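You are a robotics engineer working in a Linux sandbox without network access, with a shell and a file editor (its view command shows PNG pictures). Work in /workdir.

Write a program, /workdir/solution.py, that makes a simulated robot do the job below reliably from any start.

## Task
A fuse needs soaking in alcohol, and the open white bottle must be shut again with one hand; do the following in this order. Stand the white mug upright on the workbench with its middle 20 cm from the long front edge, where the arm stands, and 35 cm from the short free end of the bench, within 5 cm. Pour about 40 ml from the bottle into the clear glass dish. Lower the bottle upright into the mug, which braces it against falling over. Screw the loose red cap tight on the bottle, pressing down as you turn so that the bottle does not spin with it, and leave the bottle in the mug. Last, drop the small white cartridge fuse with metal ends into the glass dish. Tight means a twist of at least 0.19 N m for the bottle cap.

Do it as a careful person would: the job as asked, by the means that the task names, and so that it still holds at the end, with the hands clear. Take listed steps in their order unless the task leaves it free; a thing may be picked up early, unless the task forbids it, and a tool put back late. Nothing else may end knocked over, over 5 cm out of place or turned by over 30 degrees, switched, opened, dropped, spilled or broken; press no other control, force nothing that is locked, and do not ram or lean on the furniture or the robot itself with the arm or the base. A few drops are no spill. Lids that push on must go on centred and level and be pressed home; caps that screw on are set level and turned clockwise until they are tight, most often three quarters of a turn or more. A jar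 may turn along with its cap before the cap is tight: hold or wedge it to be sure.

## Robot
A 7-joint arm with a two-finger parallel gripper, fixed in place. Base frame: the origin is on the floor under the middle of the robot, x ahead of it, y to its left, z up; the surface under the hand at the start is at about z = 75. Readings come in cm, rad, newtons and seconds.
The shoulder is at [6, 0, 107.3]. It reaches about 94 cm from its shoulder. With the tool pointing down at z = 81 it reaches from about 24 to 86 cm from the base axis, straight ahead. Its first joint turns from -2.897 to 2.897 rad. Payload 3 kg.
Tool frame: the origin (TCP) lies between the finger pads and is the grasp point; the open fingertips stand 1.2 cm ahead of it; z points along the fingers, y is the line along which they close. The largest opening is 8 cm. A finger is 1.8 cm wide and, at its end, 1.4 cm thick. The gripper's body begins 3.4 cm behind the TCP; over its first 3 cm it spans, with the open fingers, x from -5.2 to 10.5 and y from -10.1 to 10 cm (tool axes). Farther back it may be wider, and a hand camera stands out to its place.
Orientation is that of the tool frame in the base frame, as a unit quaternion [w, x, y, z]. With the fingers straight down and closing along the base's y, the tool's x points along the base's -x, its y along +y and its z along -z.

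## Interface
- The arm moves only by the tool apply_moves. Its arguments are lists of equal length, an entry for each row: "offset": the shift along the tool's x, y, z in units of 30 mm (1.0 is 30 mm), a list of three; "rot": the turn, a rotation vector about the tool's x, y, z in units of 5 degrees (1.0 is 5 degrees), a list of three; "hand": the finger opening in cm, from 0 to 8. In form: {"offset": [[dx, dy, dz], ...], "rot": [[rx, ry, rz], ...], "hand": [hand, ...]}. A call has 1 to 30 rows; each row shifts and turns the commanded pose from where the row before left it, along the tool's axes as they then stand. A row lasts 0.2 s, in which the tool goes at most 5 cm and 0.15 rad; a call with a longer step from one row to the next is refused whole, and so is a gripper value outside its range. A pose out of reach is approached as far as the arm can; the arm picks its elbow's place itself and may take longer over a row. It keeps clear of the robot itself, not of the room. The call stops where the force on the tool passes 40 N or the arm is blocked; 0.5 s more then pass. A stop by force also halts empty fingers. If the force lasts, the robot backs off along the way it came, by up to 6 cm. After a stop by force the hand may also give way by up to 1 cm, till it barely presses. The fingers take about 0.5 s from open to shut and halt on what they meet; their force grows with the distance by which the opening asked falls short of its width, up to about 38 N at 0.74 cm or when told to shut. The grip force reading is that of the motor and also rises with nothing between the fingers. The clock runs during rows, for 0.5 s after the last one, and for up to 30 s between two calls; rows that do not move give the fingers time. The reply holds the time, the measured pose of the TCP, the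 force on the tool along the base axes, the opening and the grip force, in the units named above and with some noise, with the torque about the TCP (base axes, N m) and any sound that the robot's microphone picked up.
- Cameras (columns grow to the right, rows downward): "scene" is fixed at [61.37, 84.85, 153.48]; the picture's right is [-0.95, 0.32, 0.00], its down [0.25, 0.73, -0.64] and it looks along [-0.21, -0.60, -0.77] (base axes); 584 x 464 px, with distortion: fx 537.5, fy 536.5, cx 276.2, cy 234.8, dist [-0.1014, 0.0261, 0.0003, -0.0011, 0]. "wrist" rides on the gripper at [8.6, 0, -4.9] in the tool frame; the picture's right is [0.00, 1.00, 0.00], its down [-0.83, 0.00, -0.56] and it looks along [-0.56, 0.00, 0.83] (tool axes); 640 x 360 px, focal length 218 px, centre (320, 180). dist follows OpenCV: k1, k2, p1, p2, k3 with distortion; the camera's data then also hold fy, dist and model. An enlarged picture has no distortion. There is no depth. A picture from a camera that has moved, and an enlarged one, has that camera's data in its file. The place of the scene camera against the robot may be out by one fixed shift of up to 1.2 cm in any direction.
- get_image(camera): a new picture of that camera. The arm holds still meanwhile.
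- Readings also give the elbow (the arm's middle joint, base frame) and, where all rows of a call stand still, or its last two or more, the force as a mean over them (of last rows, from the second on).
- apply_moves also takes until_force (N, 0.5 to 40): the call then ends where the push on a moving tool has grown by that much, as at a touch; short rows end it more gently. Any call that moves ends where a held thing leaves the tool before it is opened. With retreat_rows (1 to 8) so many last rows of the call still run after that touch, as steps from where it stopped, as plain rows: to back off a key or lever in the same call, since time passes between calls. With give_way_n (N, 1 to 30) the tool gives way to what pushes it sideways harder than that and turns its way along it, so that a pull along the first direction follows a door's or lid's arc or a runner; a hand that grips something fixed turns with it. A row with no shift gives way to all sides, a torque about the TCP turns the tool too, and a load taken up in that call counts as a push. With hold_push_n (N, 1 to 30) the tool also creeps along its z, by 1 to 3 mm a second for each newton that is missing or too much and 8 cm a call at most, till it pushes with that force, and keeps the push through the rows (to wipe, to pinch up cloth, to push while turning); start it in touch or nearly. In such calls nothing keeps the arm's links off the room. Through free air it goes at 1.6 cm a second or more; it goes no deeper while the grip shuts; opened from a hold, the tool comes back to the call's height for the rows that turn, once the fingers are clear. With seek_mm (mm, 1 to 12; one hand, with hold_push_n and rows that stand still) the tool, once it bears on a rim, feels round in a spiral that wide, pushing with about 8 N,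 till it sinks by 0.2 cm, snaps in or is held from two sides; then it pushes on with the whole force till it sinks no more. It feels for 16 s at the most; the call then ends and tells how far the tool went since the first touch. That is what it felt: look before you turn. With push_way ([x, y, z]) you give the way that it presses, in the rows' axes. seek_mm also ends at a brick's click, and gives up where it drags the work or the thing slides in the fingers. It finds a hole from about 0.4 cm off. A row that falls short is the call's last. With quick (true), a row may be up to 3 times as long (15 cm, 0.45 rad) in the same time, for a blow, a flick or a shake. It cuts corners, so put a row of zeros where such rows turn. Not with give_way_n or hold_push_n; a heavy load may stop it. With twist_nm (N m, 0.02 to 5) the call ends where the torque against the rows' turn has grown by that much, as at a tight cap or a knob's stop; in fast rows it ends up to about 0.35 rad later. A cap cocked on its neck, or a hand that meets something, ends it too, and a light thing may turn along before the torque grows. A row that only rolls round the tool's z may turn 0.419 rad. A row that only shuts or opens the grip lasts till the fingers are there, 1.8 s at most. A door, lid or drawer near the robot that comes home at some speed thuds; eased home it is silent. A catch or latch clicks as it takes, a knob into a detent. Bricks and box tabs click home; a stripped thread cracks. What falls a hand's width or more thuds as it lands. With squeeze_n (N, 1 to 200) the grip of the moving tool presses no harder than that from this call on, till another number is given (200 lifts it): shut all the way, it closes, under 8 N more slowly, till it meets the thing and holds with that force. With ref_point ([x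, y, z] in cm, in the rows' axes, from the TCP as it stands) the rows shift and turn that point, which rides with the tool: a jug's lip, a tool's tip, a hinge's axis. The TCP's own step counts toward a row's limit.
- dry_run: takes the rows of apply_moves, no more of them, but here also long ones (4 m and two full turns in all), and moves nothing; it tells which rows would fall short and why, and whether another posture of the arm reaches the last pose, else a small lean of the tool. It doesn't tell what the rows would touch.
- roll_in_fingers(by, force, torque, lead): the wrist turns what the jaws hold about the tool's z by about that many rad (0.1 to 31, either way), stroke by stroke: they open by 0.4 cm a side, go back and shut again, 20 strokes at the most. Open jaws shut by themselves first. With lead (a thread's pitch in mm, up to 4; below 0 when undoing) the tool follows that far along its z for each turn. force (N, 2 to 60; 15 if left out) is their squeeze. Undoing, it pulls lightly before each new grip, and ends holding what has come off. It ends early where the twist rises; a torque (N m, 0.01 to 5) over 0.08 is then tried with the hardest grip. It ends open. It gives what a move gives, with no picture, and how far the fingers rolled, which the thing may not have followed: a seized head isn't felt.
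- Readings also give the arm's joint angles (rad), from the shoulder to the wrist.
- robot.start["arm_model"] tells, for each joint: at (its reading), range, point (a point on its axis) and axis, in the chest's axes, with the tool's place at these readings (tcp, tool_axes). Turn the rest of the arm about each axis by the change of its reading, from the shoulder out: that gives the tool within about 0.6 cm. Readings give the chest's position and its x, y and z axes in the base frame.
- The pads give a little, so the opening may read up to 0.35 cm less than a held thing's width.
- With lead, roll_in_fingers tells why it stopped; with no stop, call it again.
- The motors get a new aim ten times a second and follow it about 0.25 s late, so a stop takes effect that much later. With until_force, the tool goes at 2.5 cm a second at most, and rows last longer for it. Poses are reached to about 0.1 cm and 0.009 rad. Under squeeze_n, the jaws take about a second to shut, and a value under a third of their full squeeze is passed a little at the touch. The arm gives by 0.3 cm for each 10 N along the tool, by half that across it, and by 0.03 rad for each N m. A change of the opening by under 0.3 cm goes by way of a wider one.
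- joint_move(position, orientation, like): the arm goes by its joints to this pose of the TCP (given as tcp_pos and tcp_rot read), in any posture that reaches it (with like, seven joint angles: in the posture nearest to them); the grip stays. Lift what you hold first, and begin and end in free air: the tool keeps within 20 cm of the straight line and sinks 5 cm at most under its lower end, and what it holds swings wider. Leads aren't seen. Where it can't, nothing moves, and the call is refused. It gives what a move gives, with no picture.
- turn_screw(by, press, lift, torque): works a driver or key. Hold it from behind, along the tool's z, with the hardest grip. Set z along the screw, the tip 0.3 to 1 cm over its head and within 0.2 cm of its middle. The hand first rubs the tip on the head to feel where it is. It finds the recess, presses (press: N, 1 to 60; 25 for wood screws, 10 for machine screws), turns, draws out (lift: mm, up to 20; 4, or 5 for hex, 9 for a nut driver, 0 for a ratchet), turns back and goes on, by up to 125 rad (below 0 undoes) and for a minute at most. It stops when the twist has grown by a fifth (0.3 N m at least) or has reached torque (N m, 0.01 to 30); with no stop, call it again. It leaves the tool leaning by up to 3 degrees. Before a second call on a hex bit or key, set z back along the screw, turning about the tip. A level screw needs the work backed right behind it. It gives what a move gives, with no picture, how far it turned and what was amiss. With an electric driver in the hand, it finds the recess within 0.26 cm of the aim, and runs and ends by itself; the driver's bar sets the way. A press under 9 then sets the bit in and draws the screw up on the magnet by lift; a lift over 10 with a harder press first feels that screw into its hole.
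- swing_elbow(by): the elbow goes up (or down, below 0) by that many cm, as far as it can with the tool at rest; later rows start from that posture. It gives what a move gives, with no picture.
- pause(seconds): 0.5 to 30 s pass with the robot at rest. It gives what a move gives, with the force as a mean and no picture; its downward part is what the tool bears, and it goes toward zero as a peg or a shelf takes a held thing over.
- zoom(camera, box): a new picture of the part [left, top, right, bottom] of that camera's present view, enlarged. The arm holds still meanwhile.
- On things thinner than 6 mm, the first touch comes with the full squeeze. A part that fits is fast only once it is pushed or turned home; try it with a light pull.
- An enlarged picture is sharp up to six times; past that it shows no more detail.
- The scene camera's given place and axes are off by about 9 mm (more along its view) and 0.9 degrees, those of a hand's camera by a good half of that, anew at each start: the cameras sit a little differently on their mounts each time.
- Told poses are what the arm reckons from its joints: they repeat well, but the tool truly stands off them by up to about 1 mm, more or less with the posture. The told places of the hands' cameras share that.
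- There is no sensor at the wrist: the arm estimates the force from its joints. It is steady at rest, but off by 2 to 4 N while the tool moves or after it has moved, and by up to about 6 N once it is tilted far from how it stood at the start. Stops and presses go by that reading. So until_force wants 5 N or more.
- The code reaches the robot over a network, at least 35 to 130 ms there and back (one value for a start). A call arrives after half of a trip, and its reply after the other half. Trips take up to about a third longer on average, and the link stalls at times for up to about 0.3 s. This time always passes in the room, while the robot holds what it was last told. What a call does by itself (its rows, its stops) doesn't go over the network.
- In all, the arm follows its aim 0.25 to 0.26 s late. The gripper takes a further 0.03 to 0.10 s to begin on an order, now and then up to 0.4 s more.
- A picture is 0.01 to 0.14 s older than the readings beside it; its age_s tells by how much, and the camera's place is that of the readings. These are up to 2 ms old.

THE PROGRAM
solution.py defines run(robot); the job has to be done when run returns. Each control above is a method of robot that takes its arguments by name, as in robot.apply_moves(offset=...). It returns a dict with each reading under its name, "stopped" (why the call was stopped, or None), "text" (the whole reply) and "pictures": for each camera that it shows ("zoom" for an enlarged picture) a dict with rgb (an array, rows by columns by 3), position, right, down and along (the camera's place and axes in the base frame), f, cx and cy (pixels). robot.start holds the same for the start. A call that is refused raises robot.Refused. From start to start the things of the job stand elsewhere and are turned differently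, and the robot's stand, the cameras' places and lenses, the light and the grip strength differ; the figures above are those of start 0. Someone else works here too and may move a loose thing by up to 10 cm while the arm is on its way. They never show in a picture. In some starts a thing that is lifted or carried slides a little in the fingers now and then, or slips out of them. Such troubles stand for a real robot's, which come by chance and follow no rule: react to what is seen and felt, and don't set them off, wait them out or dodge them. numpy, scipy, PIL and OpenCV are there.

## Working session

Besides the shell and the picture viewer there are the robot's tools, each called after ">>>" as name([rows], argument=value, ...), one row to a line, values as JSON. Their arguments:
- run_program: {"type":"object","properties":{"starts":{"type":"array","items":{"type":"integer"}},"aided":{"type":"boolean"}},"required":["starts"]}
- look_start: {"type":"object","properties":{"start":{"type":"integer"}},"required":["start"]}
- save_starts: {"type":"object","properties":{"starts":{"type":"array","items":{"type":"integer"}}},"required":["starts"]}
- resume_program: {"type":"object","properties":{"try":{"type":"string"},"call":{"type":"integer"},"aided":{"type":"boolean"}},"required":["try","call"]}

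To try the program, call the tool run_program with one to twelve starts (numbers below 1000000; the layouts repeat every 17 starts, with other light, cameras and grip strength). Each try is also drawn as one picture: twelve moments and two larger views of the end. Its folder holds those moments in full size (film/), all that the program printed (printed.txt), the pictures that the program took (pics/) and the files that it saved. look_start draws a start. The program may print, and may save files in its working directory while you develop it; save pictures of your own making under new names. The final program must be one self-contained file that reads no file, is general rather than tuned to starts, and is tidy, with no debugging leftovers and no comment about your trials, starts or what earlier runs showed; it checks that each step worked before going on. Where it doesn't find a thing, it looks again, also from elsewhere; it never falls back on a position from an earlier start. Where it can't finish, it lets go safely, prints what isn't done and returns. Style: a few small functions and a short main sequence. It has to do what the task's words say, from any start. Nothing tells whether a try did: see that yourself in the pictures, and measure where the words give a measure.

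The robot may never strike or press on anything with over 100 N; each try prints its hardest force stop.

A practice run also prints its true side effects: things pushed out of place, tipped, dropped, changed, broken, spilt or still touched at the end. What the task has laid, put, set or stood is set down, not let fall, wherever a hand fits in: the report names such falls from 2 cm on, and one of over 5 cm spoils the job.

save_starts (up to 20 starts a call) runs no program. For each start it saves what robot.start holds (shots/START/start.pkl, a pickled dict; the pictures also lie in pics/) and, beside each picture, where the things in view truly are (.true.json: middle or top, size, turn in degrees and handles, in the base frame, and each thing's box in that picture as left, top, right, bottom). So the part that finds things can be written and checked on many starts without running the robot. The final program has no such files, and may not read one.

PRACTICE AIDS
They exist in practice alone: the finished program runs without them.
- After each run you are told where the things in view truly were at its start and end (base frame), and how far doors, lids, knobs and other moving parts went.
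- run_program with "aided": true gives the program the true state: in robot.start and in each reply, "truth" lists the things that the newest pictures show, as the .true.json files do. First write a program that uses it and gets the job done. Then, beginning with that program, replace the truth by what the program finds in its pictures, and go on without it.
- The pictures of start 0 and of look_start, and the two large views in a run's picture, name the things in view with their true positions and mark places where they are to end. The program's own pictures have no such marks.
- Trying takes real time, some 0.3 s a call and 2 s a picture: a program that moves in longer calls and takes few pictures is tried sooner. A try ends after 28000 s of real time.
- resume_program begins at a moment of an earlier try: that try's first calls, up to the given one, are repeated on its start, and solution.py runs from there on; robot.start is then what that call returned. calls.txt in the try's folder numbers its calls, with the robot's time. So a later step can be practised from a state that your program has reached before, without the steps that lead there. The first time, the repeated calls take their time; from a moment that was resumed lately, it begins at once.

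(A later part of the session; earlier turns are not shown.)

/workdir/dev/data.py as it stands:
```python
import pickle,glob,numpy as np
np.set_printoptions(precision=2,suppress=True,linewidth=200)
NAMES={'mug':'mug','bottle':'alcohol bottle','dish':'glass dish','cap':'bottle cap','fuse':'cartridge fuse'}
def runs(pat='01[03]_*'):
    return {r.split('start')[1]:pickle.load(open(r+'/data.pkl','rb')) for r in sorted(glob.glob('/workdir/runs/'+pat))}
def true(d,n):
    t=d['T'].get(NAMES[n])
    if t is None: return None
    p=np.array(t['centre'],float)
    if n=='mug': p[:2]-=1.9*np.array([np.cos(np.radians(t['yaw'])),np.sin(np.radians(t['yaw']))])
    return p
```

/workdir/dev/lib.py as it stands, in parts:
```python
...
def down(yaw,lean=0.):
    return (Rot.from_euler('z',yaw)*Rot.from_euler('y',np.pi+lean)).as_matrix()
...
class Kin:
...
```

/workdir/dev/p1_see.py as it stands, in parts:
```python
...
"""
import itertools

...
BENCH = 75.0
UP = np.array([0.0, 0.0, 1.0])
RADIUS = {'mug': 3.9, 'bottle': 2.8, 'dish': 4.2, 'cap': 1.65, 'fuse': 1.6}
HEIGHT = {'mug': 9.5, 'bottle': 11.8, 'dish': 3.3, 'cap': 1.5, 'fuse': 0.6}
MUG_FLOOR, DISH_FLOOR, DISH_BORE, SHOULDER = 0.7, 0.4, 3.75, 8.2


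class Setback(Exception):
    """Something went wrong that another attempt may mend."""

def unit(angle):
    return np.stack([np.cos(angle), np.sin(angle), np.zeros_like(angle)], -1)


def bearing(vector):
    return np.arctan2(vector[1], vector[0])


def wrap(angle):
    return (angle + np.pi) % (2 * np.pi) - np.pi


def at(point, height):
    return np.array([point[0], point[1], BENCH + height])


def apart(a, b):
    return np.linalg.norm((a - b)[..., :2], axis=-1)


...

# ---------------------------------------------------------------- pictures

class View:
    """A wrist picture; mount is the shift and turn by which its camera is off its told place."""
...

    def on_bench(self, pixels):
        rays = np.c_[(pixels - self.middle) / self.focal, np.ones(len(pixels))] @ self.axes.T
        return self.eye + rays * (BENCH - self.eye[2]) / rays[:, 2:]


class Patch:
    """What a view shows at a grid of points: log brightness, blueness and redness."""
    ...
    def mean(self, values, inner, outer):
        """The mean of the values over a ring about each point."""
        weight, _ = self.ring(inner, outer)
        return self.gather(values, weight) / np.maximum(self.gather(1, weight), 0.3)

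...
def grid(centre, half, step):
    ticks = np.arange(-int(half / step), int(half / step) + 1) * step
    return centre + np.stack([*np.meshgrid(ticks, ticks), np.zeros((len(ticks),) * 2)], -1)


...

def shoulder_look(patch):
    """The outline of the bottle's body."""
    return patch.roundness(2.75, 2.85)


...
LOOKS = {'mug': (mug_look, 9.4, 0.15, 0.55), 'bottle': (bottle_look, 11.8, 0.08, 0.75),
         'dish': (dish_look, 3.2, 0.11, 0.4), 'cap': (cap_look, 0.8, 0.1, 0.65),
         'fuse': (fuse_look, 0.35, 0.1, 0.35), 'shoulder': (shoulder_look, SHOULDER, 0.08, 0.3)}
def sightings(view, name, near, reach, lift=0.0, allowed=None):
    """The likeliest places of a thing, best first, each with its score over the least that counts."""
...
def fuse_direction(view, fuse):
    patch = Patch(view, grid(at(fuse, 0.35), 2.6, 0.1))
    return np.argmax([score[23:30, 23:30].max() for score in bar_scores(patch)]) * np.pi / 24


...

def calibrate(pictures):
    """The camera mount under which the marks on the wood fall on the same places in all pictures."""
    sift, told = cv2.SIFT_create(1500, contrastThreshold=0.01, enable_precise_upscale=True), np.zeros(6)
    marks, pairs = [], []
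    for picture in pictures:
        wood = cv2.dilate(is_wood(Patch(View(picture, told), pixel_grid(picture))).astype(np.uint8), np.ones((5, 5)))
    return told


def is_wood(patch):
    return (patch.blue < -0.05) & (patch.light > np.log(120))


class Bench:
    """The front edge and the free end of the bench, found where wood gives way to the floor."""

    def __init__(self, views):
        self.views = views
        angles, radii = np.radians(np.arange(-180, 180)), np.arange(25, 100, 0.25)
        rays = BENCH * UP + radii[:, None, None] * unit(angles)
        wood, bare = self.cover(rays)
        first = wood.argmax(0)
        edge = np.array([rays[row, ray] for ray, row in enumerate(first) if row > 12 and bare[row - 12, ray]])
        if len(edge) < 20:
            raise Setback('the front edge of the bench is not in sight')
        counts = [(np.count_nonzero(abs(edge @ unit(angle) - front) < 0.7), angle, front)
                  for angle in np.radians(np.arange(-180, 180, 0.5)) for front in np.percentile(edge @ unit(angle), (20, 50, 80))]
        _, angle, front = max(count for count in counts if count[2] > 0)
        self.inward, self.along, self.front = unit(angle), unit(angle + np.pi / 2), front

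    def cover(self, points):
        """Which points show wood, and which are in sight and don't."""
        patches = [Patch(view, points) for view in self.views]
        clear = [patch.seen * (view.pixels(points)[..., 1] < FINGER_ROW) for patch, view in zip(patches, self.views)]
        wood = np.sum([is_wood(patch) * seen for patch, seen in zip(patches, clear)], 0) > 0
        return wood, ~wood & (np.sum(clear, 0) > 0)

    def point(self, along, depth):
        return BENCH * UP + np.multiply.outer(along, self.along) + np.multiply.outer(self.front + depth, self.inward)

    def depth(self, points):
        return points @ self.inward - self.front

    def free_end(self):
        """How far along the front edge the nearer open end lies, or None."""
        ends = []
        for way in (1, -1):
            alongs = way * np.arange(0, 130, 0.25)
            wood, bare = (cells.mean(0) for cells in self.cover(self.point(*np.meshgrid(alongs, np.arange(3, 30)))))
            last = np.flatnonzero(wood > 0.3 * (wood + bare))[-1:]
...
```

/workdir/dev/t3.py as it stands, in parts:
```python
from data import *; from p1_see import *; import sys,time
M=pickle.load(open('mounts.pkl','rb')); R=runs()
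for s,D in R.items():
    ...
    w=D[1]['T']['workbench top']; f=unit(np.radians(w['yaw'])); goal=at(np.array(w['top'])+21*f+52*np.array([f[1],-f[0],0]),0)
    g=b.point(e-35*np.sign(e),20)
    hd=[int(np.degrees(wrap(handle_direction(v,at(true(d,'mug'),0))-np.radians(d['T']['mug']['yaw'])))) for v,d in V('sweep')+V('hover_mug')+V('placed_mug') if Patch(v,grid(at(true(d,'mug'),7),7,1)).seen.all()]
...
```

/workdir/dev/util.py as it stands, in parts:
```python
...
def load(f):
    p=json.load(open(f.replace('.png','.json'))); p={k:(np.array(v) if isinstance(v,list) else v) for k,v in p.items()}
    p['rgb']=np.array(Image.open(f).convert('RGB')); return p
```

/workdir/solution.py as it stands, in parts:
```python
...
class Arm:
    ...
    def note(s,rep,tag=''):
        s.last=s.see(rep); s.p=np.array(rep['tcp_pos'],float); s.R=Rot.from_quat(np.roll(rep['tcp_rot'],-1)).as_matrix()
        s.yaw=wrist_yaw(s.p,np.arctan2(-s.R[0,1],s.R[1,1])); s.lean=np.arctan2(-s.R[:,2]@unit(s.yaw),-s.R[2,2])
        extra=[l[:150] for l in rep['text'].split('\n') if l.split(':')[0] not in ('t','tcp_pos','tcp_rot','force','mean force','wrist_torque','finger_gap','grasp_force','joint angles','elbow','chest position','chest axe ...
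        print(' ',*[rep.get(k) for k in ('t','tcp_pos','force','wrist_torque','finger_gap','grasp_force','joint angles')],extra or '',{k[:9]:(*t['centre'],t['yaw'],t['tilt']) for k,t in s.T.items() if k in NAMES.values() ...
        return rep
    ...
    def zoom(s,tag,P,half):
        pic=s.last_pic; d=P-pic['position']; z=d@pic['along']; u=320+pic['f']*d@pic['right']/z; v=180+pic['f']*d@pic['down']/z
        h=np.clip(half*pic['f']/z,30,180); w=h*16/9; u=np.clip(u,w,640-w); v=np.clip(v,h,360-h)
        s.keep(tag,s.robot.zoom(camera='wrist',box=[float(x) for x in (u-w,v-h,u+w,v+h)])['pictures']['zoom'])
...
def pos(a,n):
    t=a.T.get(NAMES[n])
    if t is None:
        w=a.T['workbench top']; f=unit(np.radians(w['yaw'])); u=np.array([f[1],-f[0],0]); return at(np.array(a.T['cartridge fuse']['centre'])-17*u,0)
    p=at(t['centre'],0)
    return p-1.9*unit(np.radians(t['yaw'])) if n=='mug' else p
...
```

View /workdir/pics/m.png

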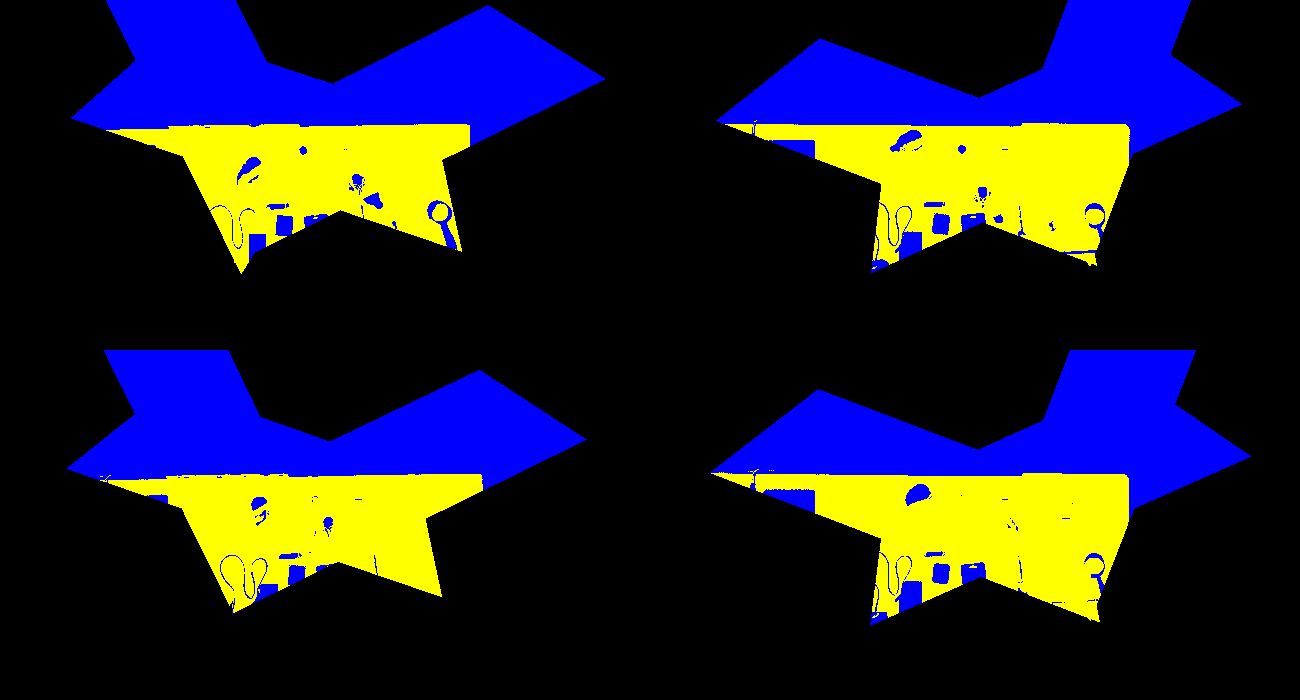

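```bash
cd /workdir/dev; python3 - <<'E'
import pickle,numpy as np
np.set_printoptions(precision=2,suppress=True)
from lib import *
S=pickle.load(open('../shots/0/start.pkl','rb')); K=Kin(S); print(K.pt,K.ax,K.tcp,K.lo,K.hi,sep='\n')
for s in (2,5,9): 
    S=pickle.load(open('../shots/%d/start.pkl'%s,'rb')); print(Kin(S).pt[1],S['chest position'])
import cv2; print(cv2.__version__, np.__version__)
E
cat ../runs/013_start3/calls.txt | sed -n '1,6p'; grep -n "until_force\|stopped" ../runs/013_start3/printed.txt | head -3
```

```text
[[  6.02   0.   107.29]
 [  6.02   0.   107.29]
 [  3.97  -3.78 138.6 ]
 [  7.79   3.45 139.72]
 [ 26.08  38.07 136.73]
 [ 26.08  38.07 136.73]
 [ 30.2   45.85 126.02]]
[[ 0.    0.    1.  ]
 [-0.88  0.48  0.  ]
 [-0.06 -0.12  0.99]
 [-0.88  0.47 -0.  ]
 [ 0.45  0.85 -0.28]
 [-0.88  0.47  0.  ]
 [ 0.   -0.   -1.  ]]
[ 30.2   45.85 116.02]
[-2.86 -1.73 -2.86  0.1  -2.86 -0.58 -3.65]
[2.86 1.73 2.86 3.04 2.86 3.12 2.08]
[  6.     0.01 107.3 ] [-0.0, 0.01, 107.3]
[  6.    0.  107.3] [0.0, 0.0, 107.3]
[  5.98   0.   107.29] [-0.02, 0.0, 107.29]
4.12.0 2.3.5
1 1.8 s joint_move
2 1.9 s get_image
3 4.3 s joint_move
4 4.5 s get_image
5 6.5 s joint_move
6 6.6 s get_image
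17:  30.6 [25.7, 62.15, 82.89] [0.1, -0.2, -3.6] [0.25, 0.0, -0.1] 0.46 25.2 [1.08, 0.651, 0.201, 1.803, -0.201, 0.71, 0.365] ["stopped in row 6: the force on the tool changed by as much as was asked; the commanded pose now lies on the row's line, as far along as the tool got"] {'mug': (30.1, 59.1, 79.8, -42.0, 1), 'alcohol b': (50.3, 45.9, 80.9, -27.0, 0), 'glass dis': (54.0, 34.9, 76.6, 160.0, 0), 'cartridge': (31.8, 41.7, 75.3, -135.0, 90), 'bottle ca': (43.8, 29.7, 75.7, -135.0, 0)}
63:  124.5 [50.12, 46.12, 81.18] [0.5, -1.7, 0.7] [0.39, 0.31, -0.24] 5.51 24.7 [1.216, 0.995, -0.218, 1.379, -0.735, 1.459, -0.74] ["stopped in row 6: the force on the tool changed by as much as was asked; the commanded pose now lies on the row's line, as far along as the tool got"] {'mug': (30.1, 59.1, 79.7, -43.0, 0), 'alcohol b': (50.3, 45.9, 80.9, -27.0, 0), 'glass dis': (54.0, 34.9, 76.6, 160.0, 0), 'cartridge': (31.8, 41.7, 75.3, -135.0, 90), 'bottle ca': (43.8, 29.7, 75.7, -135.0, 0)}
77:  150.0 [28.81, 60.45, 87.26] [-1.1, -1.3, 0.1] [0.29, -0.16, 0.0] 2.57 25.1 [1.073, 0.548, 0.148, 1.838, -0.113, 0.766, 0.241] ["stopped in row 25: the force on the tool changed by as much as was asked; the commanded pose now lies on the row's line, as far along as the tool got"] {'mug': (30.1, 59.1, 79.7, -43.0, 0), 'alcohol b': (28.8, 60.4, 81.6, -27.0, 0), 'glass dis': (54.0, 34.9, 76.6, 160.0, 0), 'cartridge': (31.8, 41.7, 75.3, -135.0, 90), 'bottle ca': (43.8, 29.7, 75.7, -135.0, 0)}
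```

```bash
cd /workdir/dev; python3 - <<'E'
s=open('p1_see.py').read()
i=s.index('def calibrate(')
s=s[:i]+'''def is_wood(patch):
    return (patch.blue < -0.05) & (patch.light > np.log(120))


def wood_marks(view):
    """The places and descriptors of distinct marks in the grain of the bench."""
    points = grid(view.on_bench(view.middle[None] - [0, 50])[0], 45, 0.15)
    patch = Patch(view, points)
    detail = np.clip(128 + 900 * (patch.light - cv2.GaussianBlur(patch.light, None, 6)), 0, 255)
    mask = cv2.erode(np.uint8(is_wood(patch) & view.shows(points)), np.ones((5, 5)))
    keys, descriptors = cv2.SIFT_create(1500).detectAndCompute(np.uint8(detail), mask)
    return points[0, 0] + 0.15 * np.array([(*key.pt, 0) for key in keys]).reshape(-1, 3), descriptors


def calibrate(pictures):
    """The camera mount under which each mark on the bench falls on one place in all pictures."""
    mount, pairs = np.zeros(6), []
    views = [View(picture, mount) for picture in pictures]
    marks = [(index, *wood_marks(view)) for index, view in enumerate(views)]
    for (i, here, these), (j, there, those) in itertools.combinations([m for m in marks if len(m[1])], 2):
        close = np.uint8(apart(here[:, None], there) < 3.5)
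        matches = [(best[0].queryIdx, best[0].trainIdx) for best in cv2.BFMatcher().knnMatch(these, those, 2, close)
                   if len(best) == 2 and best[0].distance < 0.7 * best[1].distance]
        if matches:
            first, second = np.transpose(matches)
            pairs.append((i, views[i].pixels(here[first]), j, views[j].pixels(there[second])))
    if sum(len(pair[1]) for pair in pairs) < 100:
        raise Setback('too few marks on the bench to set the camera right')

    def misfit(mount):
        views = [View(picture, mount) for picture in pictures]
        return np.concatenate([(views[i].on_bench(a) - views[j].on_bench(b))[:, :2].ravel() for i, a, j, b in pairs])

    for scale in (0.6, 0.2, 0.07):
        mount = least_squares(misfit, mount, loss='cauchy', f_scale=scale).x
    return mount


class Bench:
    """The front edge and the free end of the bench, found where the wood gives way to the floor."""

    def __init__(self, views):
        self.views = views
        rays = BENCH * UP + np.arange(25, 100, 0.25)[:, None, None] * unit(np.radians(np.arange(360)))
        wood, bare = self.cover(rays)
        edge = np.array([rays[row, ray] for ray, row in enumerate(wood.argmax(0)) if row > 12 and bare[row - 12, ray]])
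        if len(edge) < 20:
            raise Setback('the front edge of the bench is not in sight')
        lines = [(angle, front) for angle in np.radians(np.arange(0, 360, 0.25))
                 for front in np.percentile(edge @ unit(angle), (25, 50, 75)) if front > 0]
        angle, self.front = max(lines, key=lambda line: np.exp(-(edge @ unit(line[0]) - line[1]) ** 2).sum())
        self.inward, self.along = unit(angle), unit(angle + np.pi / 2)

    def cover(self, points):
        """Which of the points show wood, and which are in sight and don't."""
        wood = np.any([view.shows(points) & is_wood(Patch(view, points)) for view in self.views], 0)
        return wood, ~wood & np.any([view.shows(points) for view in self.views], 0)

    def point(self, along, depth):
        return BENCH * UP + np.multiply.outer(along, self.along) + np.multiply.outer(self.front + depth, self.inward)

    def depth(self, points):
        return points @ self.inward - self.front

    def free_end(self):
        """How far along the front edge the nearer open end lies."""
        ends = []
        for alongs in (np.arange(0, 130, 0.25), -np.arange(0, 130, 0.25)):
            wood, bare = (cells.mean(0) for cells in self.cover(self.point(*np.meshgrid(alongs, np.arange(2, 16)))))
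            ends += [alongs[i] for i in np.flatnonzero(wood > 0.3 * (wood + bare))[-1:] if bare[i:i + 40].sum() > 20]
        if not ends:
            raise Setback('the free end of the bench is not in sight')
        return min(ends, key=abs)
'''
s=s.replace('''    def on_bench(self''','''    def shows(self, points):
        """Whether the points lie in the part of the picture above the fingers."""
        pixels = self.pixels(points)
        return ((pixels > 2) & (pixels < (self.rgb.shape[1] - 3, 225))).all(-1)

    def on_bench(self''')
open('p1_see.py','w').write(s)
E
cat > p2_do.py <<'E'


# ---------------------------------------------------------------- the arm

def facing(yaw, lean=0.0):
    """The tool's axes with the camera looking toward yaw and the fingers leant back from straight down."""
    return Rotation.from_euler('ZY', [yaw, np.pi + lean]).as_matrix()


def wrist_yaw(point, yaw):
    """The same yaw, counted within the turn that the wrist has at that point."""
    return bearing(point) + 0.8 + wrap(yaw - bearing(point) - 0.8)


def spare_reach(point, axes):
    wrist = point - 20.7 * axes[:, 2] - (6, 0, 107.3)
    return 71 - np.hypot(wrist @ axes[:, 2], np.linalg.norm(np.cross(wrist, axes[:, 2])) - 8.8)


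def block(*spans):
    return np.stack(np.meshgrid(*(np.linspace(low, high, int((high - low) / 1.5) + 2) for low, high in spans)),
                    -1).reshape(-1, 3)


def hand_points(opening):
    """Points that fill the gripper, its camera and the wrist, in the tool frame."""
    finger = block((-1, 1), (opening / 2, opening / 2 + 2), (-3.4, 1.2))
    return np.vstack([block((-3.2, 3.2), (-10.3, 10.3), (-10, -3.4)), block((-5.2, 11), (-2.8, 2.8), (-10, -3.4)),
                      block((-5, 5), (-5, 5), (-26, -10)), finger, finger * (1, -1, 1)])


class Arm:
    """Moves the tool and keeps track of its pose and of what it holds."""

    def __init__(self, robot):
        self.robot, self.opening, self.last_opening = robot, 8.0, 8.0
        self.load, self.held_width, self.taken_at = None, 0.0, None
        self.note(robot.start)

    def note(self, reply):
        self.pos = np.array(reply['tcp_pos'], float)
        self.height = self.pos[2] - BENCH
        self.axes = Rotation.from_quat(np.roll(reply['tcp_rot'], -1)).as_matrix()
        self.yaw = wrist_yaw(self.pos, bearing(self.axes[:, 1]) - np.pi / 2)
        self.lean = np.arctan2(-self.axes[:, 2] @ unit(self.yaw), -self.axes[2, 2])
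        self.gap, self.twist = reply['finger_gap'], reply['wrist_torque'][2]
        if self.gap < self.held_width - 0.25:
            self.held_width = 0.0
            raise Setback('it slipped in the fingers')
        return reply.get('stopped')

    def rows(self, shifts, turns, **options):
        """Runs rows given in cm and rad along the tool's axes; tells why they stopped, if they did."""
        return self.note(self.robot.apply_moves(offset=(np.array(shifts) / 3).tolist(),
                                                rot=(np.degrees(turns) / 5).tolist(),
                                                hand=[self.opening] * len(shifts), **options))

    def roll(self, angle, count, **options):
        return self.rows(np.zeros((count, 3)), [(0, 0, angle / count)] * count, **options)

    def follow(self, poses, **options):
        for first in range(0, len(poses), 30):
            legs = list(itertools.pairwise([(self.pos, self.axes)] + poses[first:first + 30]))
            stopped = self.rows([axes.T @ (to - start) for (start, axes), (to, _) in legs],
                                [Rotation.from_matrix(axes.T @ to).as_rotvec() for (_, axes), (_, to) in legs],
                                **options)
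            if stopped:
                return stopped
        return None

    def line(self, point, yaw=None, lean=None, step=2.5):
        """The poses of a straight way from here to the point."""
        turn = 0 if yaw is None else wrist_yaw(point, yaw) - self.yaw
        tip = 0 if lean is None else lean - self.lean
        count = int(max(np.linalg.norm(point - self.pos) / step, np.hypot(turn, tip) / 0.13)) + 1
        return [(self.pos + part * (point - self.pos), facing(self.yaw + part * turn, self.lean + part * tip))
                for part in np.arange(1, count + 1) / count]

    def move(self, point, yaw=None, lean=None, step=2.5, **options):
        stopped = self.follow(self.line(point, yaw, lean, step), **options)
        if stopped or np.linalg.norm(self.pos - point) > 0.8:
            raise Setback(f'the arm did not get there: {stopped or "out of reach"}')

    def travel(self, point, yaw, lean=0.0):
        """Goes high over the bench to a pose, with the elbow up."""
        if self.height < 22:
            self.follow(self.line(at(self.pos, 23)))
        posture = [bearing(point), 0.4, 0, 1.8, 0, 1.0, bearing(point) - wrist_yaw(point, yaw)]
        turn = np.roll(Rotation.from_matrix(facing(yaw, lean)).as_quat(), 1)
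        try:
            self.note(self.robot.joint_move(position=point.tolist(), orientation=turn.tolist(), like=posture))
        except self.robot.Refused:
            self.move(point, yaw, lean)

    def shut(self, width, squeeze=200):
        self.opening = 0.0
        self.roll(0, 1, squeeze_n=squeeze)
        if abs(self.gap - width) > 0.35:
            raise Setback(f'the fingers shut to {self.gap} cm instead of {width}')

    def open(self):
        self.opening, self.load, self.held_width = self.last_opening, None, 0.0
        self.roll(0, 1)

    def lower(self, height, slack):
        """Goes down till the load is borne; tells whether that is at most slack above the given height."""
        for _ in range(2):
            self.follow(self.line(at(self.pos, height - 0.8), step=0.35), until_force=6)
            if self.height < height + slack:
                return True
        return False


# ---------------------------------------------------------------- the things on the bench

class Scene:
    """The bench, and the things on it as they were last seen."""

    def __init__(self, arm):
        self.arm, self.mount, self.bench, self.goal = arm, np.zeros(6), None, None
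        self.spots, self.lift, self.handle = {}, dict.fromkeys(RADIUS, 0.0), None
        self.last_tilt, self.last_poured = np.radians(66), 0.0

    def picture(self):
        return self.arm.robot.get_image(camera='wrist')['pictures']['wrist']

    def view(self):
        return View(self.picture(), self.mount)

    def close_up(self, view, name, spot):
        centre = at(spot, LOOKS[name][1] + self.lift[name])
        size = np.array(view.rgb.shape[1::-1])
        share = 2 * (RADIUS[name] + 2.5) * view.focal / ((centre - view.eye) @ view.axes[:, 2]) / size[1]
        half = size / 2 * np.clip(share, 1 / 6, 1)
        middle = np.clip(view.pixels(centre), half, size - half)
        box = np.r_[middle - half, middle + half].tolist()
        return View(self.arm.robot.zoom(camera='wrist', box=box)['pictures']['zoom'], self.mount)

    def look_down(self, place):
        """Takes the camera high over a place and returns its picture."""
        self.arm.travel(at(min(np.hypot(*place[:2]), 66) * unit(bearing(place)), 34), bearing(place), 0.17)
        return self.picture()

    def pick_out(self, view, name):
        """Tries where the thing last stood, then the likeliest places in the view, each in a close-up."""
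        lift = self.lift[name]
        guesses = sightings(view, name, at(self.arm.pos, 0), 35, lift, lambda p: abs(self.bench.depth(p) - 20) < 21)
        known = [self.spots[name]] if name in self.spots else []
        for guess in itertools.chain(known, (spot for spot, score in itertools.islice(guesses, 3) if score > 0.3)):
            if view.shows(at(guess, HEIGHT[name] + lift)):
                close = self.close_up(view, name, guess)
                spot, score = sighting(close, name, guess, 1.5, lift)
                if score >= 1:
                    self.spots[name] = spot
                    return close
        return None

    def find(self, wanted, *others):
        """Finds a thing and, as far as they show, others; returns the close-up of the first."""
        found, names = {}, (wanted, *others)
        places = [(name, self.spots[name]) for name in names if name in self.spots]
        places += [(None, self.bench.point(along, 14)) for along in (0, 28, -25, 50, -48)]
        for name, place in places:
            if name not in found:
                view = View(self.look_down(place), self.mount)
                found.update({each: close for each in names
                              if each not in found and (close := self.pick_out(view, each))})
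            if len(found) == len(names):
                break
        if wanted not in found:
            raise Setback(f'the {wanted} is not to be seen')
        return found[wanted]

    def check(self, view, name, within, least):
        """Where the view shows the thing, provided that it still stands as it did."""
        spot, score = sighting(view, name, self.spots[name], 2, self.lift[name])
        if score < least or apart(spot, self.spots[name]) > within:
            raise Setback(f'the {name} has been moved')
        return spot

    def drums(self, name):
        """Upright cylinders (foot, radius, height) that hold the thing."""
        drums = [(self.spots[name] + self.lift[name] * UP, RADIUS[name], HEIGHT[name])]
        if name == 'mug' and self.handle is not None:
            drums.append((self.spots[name] + 5.7 * unit(self.handle), 2.0, 8.7))
        return drums

    def points(self, name):
        return np.vstack([foot + radius * unit(np.arange(12) * np.pi / 6) + up * UP
                          for foot, radius, height in self.drums(name) for up in np.linspace(0, height, 4)])

    def gap(self, points, *skip):
        """How far the points keep from the other things and from the gear at the back of the bench."""
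        gaps = [np.maximum(apart(points, foot) - radius, points[..., 2] - foot[2] - height)
                for name in self.spots if name not in skip for foot, radius, height in self.drums(name)]
        return np.min(gaps + [np.maximum(44 - self.bench.depth(points), points[..., 2] - BENCH - 22)])

    def room(self, poses, opening, *skip):
        """The least clearance and spare reach of the hand over the poses, counted up to 2 cm."""
        hand = hand_points(opening)
        return min(2, *(min(self.gap(point + hand @ axes.T, *skip), spare_reach(point, axes)) for point, axes in poses))


# ---------------------------------------------------------------- handling

def close_in(arm, scene, name, hold, yaw, lean, opening):
    """Brings the open fingers round a thing, looking again and again in case it is moved meanwhile."""
    back = -facing(yaw, lean)[:, 2]
    arm.opening = arm.last_opening = opening
    above = at(scene.spots[name] + hold + 7 * back, 23)
    arm.travel(above, yaw)
    arm.move(above, yaw, lean)
    for distance in (7, 4, 2, 0):
        arm.move(scene.spots[name] + hold + distance * back, yaw, lean, step=1.0, until_force=9)
        view = scene.view()
        if distance == 7:
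            scene.spots[name] = scene.check(scene.close_up(view, name, scene.spots[name]), name, 1.5, 0.9)
        else:
            scene.check(view, name, 0.7, 0.6)


def pick_up(arm, scene, name, hold, yaw, opening, width, lean=0.0, squeeze=200):
    """Takes hold of a thing with the TCP at hold from its foot."""
    close_in(arm, scene, name, hold, yaw, lean, opening)
    arm.shut(width, squeeze)
    arm.load, arm.held_width, arm.taken_at = name, arm.gap, (arm.pos, yaw, lean)
    arm.load_points = (scene.points(name) - arm.pos) @ arm.axes


def carry(arm, scene, to, yaw=None, lean=None, least=0.0):
    """Takes the load across to above a point, no higher than the things on the way call for."""
    body = np.vstack([hand_points(arm.gap), arm.load_points])
    swept = np.vstack([at(point, 0) + body @ axes.T for point, axes in arm.line(to, yaw, lean)])
    heights = max(arm.taken_at[0][2] - BENCH + 2.5, arm.height, least) + np.arange(14)
    height = next((height for height in heights if scene.gap(swept + height * UP, arm.load) > 1.3), heights[-1])
    arm.move(at(arm.pos, height), step=1.5)
    arm.move(at(to, height), yaw, lean, step=2.0)


def back_off(arm):
    arm.open()
    arm.follow(arm.line(arm.pos - 7 * arm.axes[:, 2]))


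def put_down(arm, scene, spot, height, slack=1.8):
    """Lowers the load until it stands at the spot, with the TCP at about that height, and lets go."""
    if not arm.lower(height, slack):
        raise Setback(f'the {arm.load} met something on its way down')
    scene.spots[arm.load] = at(spot, 0)
    back_off(arm)


def let_go(arm, scene):
    """Puts whatever is still held back where it was taken, and takes the hand clear."""
    if arm.load and arm.gap > 0.25:
        point, yaw, lean = arm.taken_at
        with contextlib.suppress(Setback):
            carry(arm, scene, point, yaw, lean)
        with contextlib.suppress(Setback):
            arm.lower(point[2] - BENCH, 1.8)
    back_off(arm)


def top_yaw(scene, name, height, opening, yaws):
    """The roomiest of the yaws for taking a thing from above."""
    point = at(scene.spots[name], height)
    return max(yaws, key=lambda yaw: scene.room([(point, facing(yaw))], opening, name)
               - 0.3 * abs(wrap(yaw - bearing(point) - 0.4)))


def take_by_neck(arm, scene):
    yaw = top_yaw(scene, 'bottle', 11.5, 5, bearing(scene.spots['bottle']) + np.arange(-1.2, 1.9, 0.3))
    pick_up(arm, scene, 'bottle', 11.5 * UP, yaw, opening=5, width=2.55)


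# ---------------------------------------------------------------- the steps

def survey(arm, scene):
    """Sets the camera right and finds the bench, the mug's goal and the things."""
    pictures = [arm.robot.start['pictures']['wrist']]
    for turn in (0.4, 1.2, -0.4, -1.2):
        pictures.append(scene.look_down(50 * unit(turn)))
        with contextlib.suppress(Setback):
            bench = Bench([View(picture, scene.mount) for picture in pictures])
            break
    else:
        raise Setback('the bench is not in sight')
    for along, depth, height, turn in ((-36, 2, 36, 0), (36, 2, 36, 0), (12, 12, 24, -1.0), (8, 12, 24, 1.9)):
        arm.travel(at(bench.point(along, depth), height), bearing(bench.inward) + turn, 0.17)
        pictures.append(scene.picture())
    scene.mount = calibrate(pictures)
    scene.bench = Bench([View(picture, scene.mount) for picture in pictures])
    end = scene.bench.free_end()
    scene.goal = scene.bench.point(end - 35 * np.sign(end), 20)
    scene.find(*RADIUS)


def place_mug(arm, scene):
    """Pinches the mug's rim, away from the handle, and stands the mug at its goal."""
    close = scene.find('mug')
    mug = scene.spots['mug']
    scene.handle = handle_direction(close, mug)
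    middle = scene.goal - unit(scene.handle)
    if apart(mug, middle) < 2.8:
        return
    goal = max((middle + far * unit(angle) for far in (0, 1, 2) for angle in np.arange(8) * np.pi / 4),
               key=lambda goal: min(scene.gap(scene.points('mug') + goal - mug, 'mug'), 2) - 0.4 * apart(goal, middle))

    def merit(pinch):
        side, yaw = pinch
        poses = [(at(spot + 3.65 * unit(side), height), facing(yaw)) for spot in (mug, goal) for height in (7.8, 23)]
        return (scene.room(poses, 3.5, 'mug') - 6 * max(0, np.cos(side - scene.handle) - 0.3)
                - 0.4 * abs(wrap(yaw - bearing(mug) - 0.6)))

    side, yaw = max(((side, side + quarter) for side in np.arange(24) * np.pi / 12
                     for quarter in (-np.pi / 2, np.pi / 2)), key=merit)
    pick_up(arm, scene, 'mug', 3.65 * unit(side) + 7.8 * UP, yaw, opening=3.5, width=0.55)
    carry(arm, scene, goal + 3.65 * unit(side))
    put_down(arm, scene, goal, 7.8)
    scene.check(scene.view(), 'mug', 1.0, 1)


def roomiest_heading(scene, point, poses, opening, *skip):
    """The room and the heading, across the arm's reach, for the poses that a heading calls for."""
    def room(across):
        return scene.room(poses(bearing(point) - across), opening, *skip)

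    across = max(np.radians(np.arange(50, 101, 5)), key=lambda across: room(across) - abs(across - 1.25))
    return room(across), bearing(point) - across


def side_approach(scene, bottle):
    def poses(heading):
        axes = facing(heading + np.pi, SIDE_LEAN)
        return [(at(bottle, SIDE_HEIGHT) - distance * axes[:, 2], axes) for distance in (0, 3.5, 7)]

    return roomiest_heading(scene, bottle, poses, 8, 'bottle')


def take_from_side(arm, scene):
    """Takes the bottle round its body, after shifting it by the neck if it stands too tight for that."""
    bottle = scene.spots['bottle']
    if side_approach(scene, bottle)[0] < 1:
        spots = (bottle + far * unit(angle) for far in range(4, 33, 4) for angle in np.arange(16) * np.pi / 8)
        free = next((spot for spot in spots if 8 < scene.bench.depth(spot) < 26 and scene.gap(spot, 'bottle') > 5.5
                     and side_approach(scene, spot)[0] > 1.7), None)
        if free is None:
            raise Setback('there is no room to take the bottle from the side')
        take_by_neck(arm, scene)
        carry(arm, scene, free)
        put_down(arm, scene, free, 11.5)
    heading = side_approach(scene, scene.spots['bottle'])[1]
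    pick_up(arm, scene, 'bottle', SIDE_HEIGHT * UP - 0.3 * unit(heading), heading + np.pi, 8, 5.5, SIDE_LEAN)


def pouring_pose(dish, heading, tilt):
    """The tool's pose that holds the bottle so far tilted, clear of the dish and at last with its lip over it."""
    axes = facing(heading + np.pi, SIDE_LEAN - tilt)
    lip = at(dish - (0.8 + 14 * max(0, 0.75 - tilt)) * unit(heading),
             max(2.6 + 11.8 * np.cos(tilt), 4.6 + 3.8 * np.cos(tilt)) + 1.6 * np.sin(tilt))
    return lip - axes @ facing(np.pi, SIDE_LEAN).T @ (1.5, 0, HEIGHT['bottle'] - SIDE_HEIGHT), axes


def seat(arm, view):
    """Where the mouth and the body of the upright bottle show in the hand."""
    return np.array([(sighting(view, part, arm.pos, 1.6, arm.height - SIDE_HEIGHT)[0] - arm.pos) @ unit(arm.yaw)
                     for part in ('bottle', 'shoulder')])


def tip(arm, scene, heading, tilt):
    """Tilts the bottle over the dish, lets it run and rights it again."""
    def sweep(to, step):
        start = SIDE_LEAN - arm.lean
        tilts = np.linspace(start, to, int(abs(to - start) / np.radians(step)) + 2)[1:]
        return arm.follow([pouring_pose(scene.spots['dish'], heading, each) for each in tilts])

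    try:
        if sweep(np.radians(58), 4):
            raise Setback('the bottle met something')
        scene.check(scene.view(), 'dish', 0.8, 0.7)
        sweep(tilt - 0.04, 1.5)
        sweep(tilt, 0.5)
        arm.note(arm.robot.pause(seconds=4))
    finally:
        sweep(0, 3.5)


def pour(arm, scene):
    """Pours in small helpings, reading the level in the dish after each."""
    scene.find('bottle', 'dish', 'mug', 'cap')
    take_from_side(arm, scene)
    seated, tilt = seat(arm, scene.view()), scene.last_tilt
    dish = scene.spots['dish']
    heading = roomiest_heading(scene, dish, lambda heading: [pouring_pose(dish, heading, each) for each in (0, 0.7, 1.5)],
                               5.5, 'bottle')[1]
    beside = pouring_pose(dish, heading, 0)[0]
    carry(arm, scene, beside, heading + np.pi, SIDE_LEAN)
    scene.check(scene.view(), 'dish', 1.5, 0.6)
    arm.move(beside, until_force=9)
    for _ in range(8):
        view = scene.view()
        close = scene.close_up(view, 'dish', scene.spots['dish'])
        scene.spots['dish'] = scene.check(close, 'dish', 1.5, 0.6)
        poured = millilitres(close, scene.spots['dish'])
        if poured >= 37:
            break
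        if abs(seat(arm, view) - seated).max() > 0.2:
            raise Setback('the bottle slid in the fingers')
        scene.last_tilt, scene.last_poured = tilt, poured
        tilt += min(((35 if poured < 25 else 41) - poured) / ML_PER_RAD, np.radians(6))
        tip(arm, scene, heading, tilt)
    else:
        raise Setback('the dish does not fill')
    print(f'The dish holds about {poured:.0f} ml.')
    let_go(arm, scene)


def lower_bottle(arm, scene):
    """Takes the bottle by its neck and lowers it into the mug."""
    place_mug(arm, scene)
    scene.find('bottle')
    if apart(scene.spots['bottle'], scene.spots['mug']) > 1.5:
        take_by_neck(arm, scene)
        carry(arm, scene, scene.spots['mug'], least=11.5 + HEIGHT['mug'] + 1.8)
        scene.check(scene.view(), 'mug', 0.6, 0.4)
        put_down(arm, scene, scene.spots['mug'], 11.5 + MUG_FLOOR)
    scene.lift['bottle'] = MUG_FLOOR


def set_cap(arm, scene):
    """Sets the cap level on the bottle's neck."""
    scene.find('bottle')
    scene.find('cap', 'dish')
    yaw = top_yaw(scene, 'cap', CAP_GRIP, 5.2, bearing(scene.spots['cap']) + np.arange(-1.5, 3.2, 0.26))
    pick_up(arm, scene, 'cap', CAP_GRIP * UP, yaw, opening=5.2, width=3.25)
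    carry(arm, scene, scene.spots['bottle'], bearing(scene.spots['bottle']) + 0.4, least=CAP_ON + CAP_GRIP + 7)
    mouth = scene.check(scene.close_up(scene.view(), 'bottle', scene.spots['bottle']), 'bottle', 1.5, 1)
    arm.move(at(mouth, CAP_ON + CAP_GRIP + 2.5))
    arm.move(at(mouth, CAP_ON + CAP_GRIP + 2))
    put_down(arm, scene, mouth, CAP_ON + CAP_GRIP, slack=0.65)
    scene.lift['cap'] = CAP_ON


def press_and_turn(arm, push, strokes, enough=np.inf):
    """Turns the cap clockwise under a push, until the twist is enough; returns the twist after each stroke."""
    twists, floor = [], arm.height - 0.9
    arm.shut(3.25)
    try:
        arm.roll(0, 8, hold_push_n=push)
        for stroke in np.radians(strokes):
            if arm.roll(stroke, int(stroke / 0.06) + 2, hold_push_n=push) or arm.height < floor:
                raise Setback('the fingers lost their hold on the cap')
            twists.append(arm.twist)
            if len(twists) > 4 and np.mean(twists[-4:]) > enough:
                break
    finally:
        arm.roll(0, 6, hold_push_n=2)
        arm.open()
    return twists


def tighten_cap(arm, scene):
    """Runs the cap down its thread, then turns it on under a hard push until the twist has risen."""
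    scene.find('cap')
    yaw = bearing(scene.spots['cap']) + 2.4
    close_in(arm, scene, 'cap', (CAP_ON + CAP_GRIP) * UP, yaw, 0.0, 5.2)
    loose = np.median(press_and_turn(arm, 15, [20] * 10))
    for strokes in ([58] + [4] * 12, [8] * 20, [8] * 20):
        arm.move(at(scene.spots['cap'], CAP_ON + CAP_GRIP - 0.25), yaw)
        if np.mean(press_and_turn(arm, 30, strokes, loose + 0.1)[-4:]) > loose + 0.1:
            back_off(arm)
            return
    raise Setback('the cap does not get tight')


def drop_fuse(arm, scene):
    """Takes the fuse across its length and lets it go low over the dish."""
    close = scene.find('fuse', 'dish')
    if apart(scene.spots['fuse'], scene.spots['dish']) > DISH_BORE:
        along = fuse_direction(close, scene.spots['fuse'])
        yaw = top_yaw(scene, 'fuse', 1.35, 2.4, (along, along + np.pi))
        pick_up(arm, scene, 'fuse', 1.35 * UP, yaw, opening=2.4, width=0.58, squeeze=15)
        carry(arm, scene, scene.spots['dish'], least=10)
        dish = scene.check(scene.view(), 'dish', 1.5, 0.7)
        arm.move(at(dish, 3.2), step=1.0, until_force=9)
        scene.spots['fuse'] = dish
        back_off(arm)
        scene.check(scene.close_up(scene.view(), 'fuse', dish), 'fuse', 2, 0.8)


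def attempt(step, arm, scene):
    for _ in range(6):
        try:
            step(arm, scene)
            return True
        except (Setback, arm.robot.Refused) as trouble:
            print(f'{step.__name__}: {trouble}')
            let_go(arm, scene)
    return False


def run(robot):
    arm = Arm(robot)
    scene = Scene(arm)
    steps = [survey, place_mug, pour, lower_bottle, set_cap, tighten_cap, drop_fuse]
    while steps and attempt(steps[0], arm, scene):
        steps.pop(0)
    arm.follow(arm.line(at(arm.pos, max(arm.height, 25))))
    print('Not done: ' + ', '.join(step.__name__ for step in steps) if steps else 'All done.')
E
python3 - <<'E'
s=open('/workdir/dev/p1_see.py').read()
s=s.replace("import itertools","import contextlib\nimport itertools").replace("= 0.7, 0.4, 3.75, 8.2\n","""= 0.7, 0.4, 3.75, 8.2
SIDE_HEIGHT, SIDE_LEAN = 6.2, np.radians(62)  # the grip round the bottle's body
ML_PER_RAD = 315                              # what the bottle gives for further tilt, once it runs
CAP_GRIP, CAP_ON = 1.45, 11.6                 # the TCP over the cap's foot; that foot on the bottle in the mug
""")
open('/workdir/dev/p1_see.py','w').write(s)
E
cat > wrap.py <<'E'


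# ---- dev wrapper
import pickle as _pk, traceback as _tb, copy as _cp, time as _tm, sys as _sys
_run=run; _SAVE=[]; _LOG=[]; _T={}; _ST={}
_N={'mug':'mug','bottle':'alcohol bottle','dish':'glass dish','cap':'bottle cap','fuse':'cartridge fuse'}
def _true(n):
    t=_T.get(_N.get(n))
    if t is None: return None
    p=np.array(t['centre'],float)
    return p-1.9*unit(np.radians(t['yaw'])) if n=='mug' else p
def _log(*a): _LOG.append(' '.join(str(x) for x in a))
def _stack():
    f=_sys._getframe(2); o=[]
    while f and f.f_code.co_name!='attempt': o.append(f.f_code.co_name); f=f.f_back
    return '/'.join(x for x in o[::-1] if x not in('rows','follow','call','<dictcomp>','picture'))
class _Proxy:
    def __init__(s,r): s._r=r; s.start=r.start; s.Refused=r.Refused; s.n=0; s.last=r.start; s._see(r.start); _SAVE.append(dict(tag='start',pic=r.start['pictures'].get('wrist'),T=_cp.deepcopy(_T)))
    def _see(s,rep):
        for t in rep.get('truth',[]): _T[t['name']]=t
    def __getattr__(s,k):
        def call(**kw):
            rep=getattr(s._r,k)(**kw); s.n+=1; s._see(rep); tag=_stack()
            if k in('get_image','zoom'):
                _SAVE.append(dict(tag=tag,n=s.n,pic=rep['pictures']['zoom' if k=='zoom' else 'wrist'],p=np.array(s.last['tcp_pos']),q=s.last['tcp_rot'],T=_cp.deepcopy(_T)))
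            else:
                s.last=rep
                _log('#%d'%s.n,tag,rep['t'],rep['tcp_pos'],'F',rep['force'],'tz',rep['wrist_torque'][2],'gap',rep['finger_gap'],rep['grasp_force'],'q',rep['joint angles'],(rep['stopped'] or '')[:70],[l for l in rep['text'].split('\n') if 'sound' in l or 'heard' in l] or '','|',{n:(*_T[N]['centre'],_T[N]['yaw'],_T[N]['tilt']) for n,N in _N.items() if N in _T})
            return rep
        return call
_sighting=sighting; _ml=millilitres; _cal=calibrate; _hd=handle_direction; _seat=seat; _pt=press_and_turn; _tip=tip
def sighting(view,name,near,reach,lift=0.):
    t0=_tm.process_time(); r=_sighting(view,name,near,reach,lift); t=_true(name)
    _log('SEE',_stack(),name,'score %.2f'%r[1],'moved %.2f'%apart(r[0],near),'err',None if t is None else np.round((r[0]-t)[:2],2),'%.1fs'%(_tm.process_time()-t0)); return r
def millilitres(v,d): r=_ml(v,d); _log('ML %.1f'%r); return r
def calibrate(p): t0=_tm.process_time(); r=_cal(p); _ST['mount']=r; _log('MOUNT',np.round(r,2),'%.1fs'%(_tm.process_time()-t0)); return r
def handle_direction(v,m): r=_hd(v,m); _log('HANDLE %.0f'%np.degrees(r),_T.get('mug',{}).get('yaw')); return r
def seat(a,v): r=_seat(a,v); _log('SEAT',np.round(r,2)); return r
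def tip(a,s,h,t): _log('TIP %.1f across %.0f'%(np.degrees(t),np.degrees(bearing(s.spots['dish'])-h))); return _tip(a,s,h,t)
def press_and_turn(*a): r=_pt(*a); _log('TWISTS',' '.join('%d'%round(100*x) for x in r)); return r
def run(robot):
    import builtins
    globals()['print']=lambda *a:(_log('PRINT',*a),builtins.print(*a))
    p=_Proxy(robot)
    try: _run(p)
    except Exception: print(_tb.format_exc()[-900:])
    _pk.dump(dict(pics=_SAVE,mount=_ST.get('mount')),open('data.pkl','wb')); open('log.txt','w').write('\n'.join(_LOG)+'\n')
E
cat > build.sh <<'E'
cd /workdir/dev; cat p1_see.py p2_do.py > final.py; if [ "$1" = dev ]; then cat final.py wrap.py > ../solution.py; else cp final.py ../solution.py; fi; python3 -c "import final"; wc -l ../solution.py
E
sh build.sh dev; python3 --version; sed -i 's/^from data import \*; from p1_see/from data import *; from final/' t3.py; time python3 t3.py
```

```text
851 ../solution.py
Python 3.13.15Traceback (most recent call last):
  File "/workdir/dev/t3.py", line 6, in <module>
    t0=time.time(); b=Bench([v for v,_ in V('sweep')]); e=b.free_end(); t0=time.time()-t0
                                                          ~~~~~~~~~~^^
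  File "/workdir/dev/final.py", line 294, in free_end
    raise Setback('the free end of the bench is not in sight')
final.Setback: the free end of the bench is not in sight

real	0m1.672s
user	0m0.865s
sys	0m0.970s
```

```bash
cd /workdir/dev; sed -i 's/e=b.free_end(); //; s/g=b.point(e-35\*np.sign(e),20)/g=b.point(goal@b.along,20)/' t3.py; time python3 t3.py
```

```text
Traceback (most recent call last):
  File "/workdir/dev/t3.py", line 12, in <module>
    v,d=V(t)[-1]; c,sc=sighting(v,'dish',true(d,'dish'),1.5); ml.append(millilitres(v,c))
        ~~~~^^^^
IndexError: list index out of range

real	0m1.408s
user	0m1.028s
sys	0m0.576s
```

```bash
cd /workdir/dev; sed -i 's/R=runs()/R=runs("013*")/' t3.py; time python3 t3.py
```

```text
1 0.2s goal err [0.08 0.08] handle [3, -4, 171, 0] ml [ 0.    4.42 27.39 51.25] 
     -0.26(1.3) -0.36(2.2) | -0.24(1.3) -0.36(2.2) | -0.26(1.3) -0.33(2.1) | -0.27(1.3) -0.33(2.1) | -0.27(1.3) -0.33(2.1) | -0.32(1.3) -0.36(2.1)
13 0.1s goal err [-0.28 -0.27] handle [-1] ml [ 0.    2.65 25.62 47.71] 
     -0.48(1.1) 0.01(1.8) | -0.48(1.1) 0.08(1.8) | -0.46(1.1) 0.12(1.8) | -0.43(1.1) 0.14(1.8) | -0.48(1.1) 0.08(1.8) | -0.42(1.1) 0.12(1.9)
14 0.1s goal err [0.05 0.05] handle [2, 2, 6] ml [ 0.    0.   23.86 48.6 ] 
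     -0.29(1.2) -0.39(2.2) | -0.30(1.2) -0.39(2.2) | -0.27(1.3) -0.40(2.2) | -0.28(1.2) -0.38(2.3) | -0.28(1.2) -0.39(2.2) | -0.29(1.2) -0.40(2.2)
3 0.1s goal err [0.02 0.02] handle [0] ml [ 0.    5.3  27.39 52.13] 
     -0.37(1.3) -0.29(2.2) | -0.39(1.3) -0.30(2.2) | -0.35(1.3) -0.27(2.1) | -0.41(1.3) -0.33(2.1) | -0.32(1.2) -0.25(2.1) | -0.33(1.3) -0.29(2.1)
4 0.2s goal err [0.03 0.03] handle [0, 0] ml [ 0.    0.   24.74 46.83] 
     -0.38(1.3) -0.49(2.4) | -0.41(1.3) -0.48(2.3) | -0.34(1.3) -0.41(2.3) | -0.40(1.3) -0.44(2.3) | -0.34(1.3) -0.42(2.3) | -0.39(1.3) -0.45(2.3)
5 0.1s goal err [-0.1  -0.09] handle [-4, -36, 175] ml [ 0.    8.84  8.84 14.14] 
     -0.30(1.3) -0.39(2.5) | -0.34(1.2) -0.43(2.5) | -0.28(1.2) -0.37(2.5) | -0.41(1.3) -0.52(2.5) | 0.07(1.1) -0.58(2.0) | 0.22(0.9) -0.32(1.4)
6 0.1s goal err [-1.03 -0.01] handle [3, 0, -55] ml [ 0.    3.53 28.27 46.83] 
     -0.24(1.3) -0.27(2.1) | -0.25(1.3) -0.30(2.2) | -0.23(1.3) -0.34(2.2) | -0.23(1.3) -0.30(2.1) | -0.22(1.3) -0.34(2.2) | -0.21(1.3) -0.37(2.3)
7 0.1s goal err [-0.04 -0.04] handle [6, -153, 3, 0] ml [ 0.    5.3  27.39 48.6 ] 
     -0.39(1.3) -0.47(2.2) | -0.38(1.3) -0.32(2.0) | -0.35(1.3) -0.41(2.0) | -0.37(1.3) -0.50(2.2) | -0.39(1.3) -0.53(2.2) | -0.50(1.2) -0.69(2.4)
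8 0.1s goal err [-0.1 -0.1] handle [0, 4, -14, -1, 1, 6] ml [ 0.    7.95 26.51 50.36] 
     -0.29(1.3) -0.35(2.6) | -0.29(1.3) -0.33(2.6) | -0.29(1.3) -0.32(2.6) | -0.32(1.3) -0.35(2.6) | -0.30(1.3) -0.33(2.6) | -0.31(1.3) -0.35(2.6)
9 0.1s goal err [-0.2  -0.19] handle [-2, 1, -2, -2] ml [ 0.    6.19 27.39 50.36] 
     -0.48(1.3) -0.42(2.2) | -0.51(1.3) -0.44(2.1) | -0.51(1.2) -0.44(2.0) | -0.49(1.3) -0.40(2.0) | -0.49(1.3) -0.38(2.0) | -0.50(1.3) -0.42(2.0)
real	0m4.608s
user	0m4.462s
sys	0m0.360s
```

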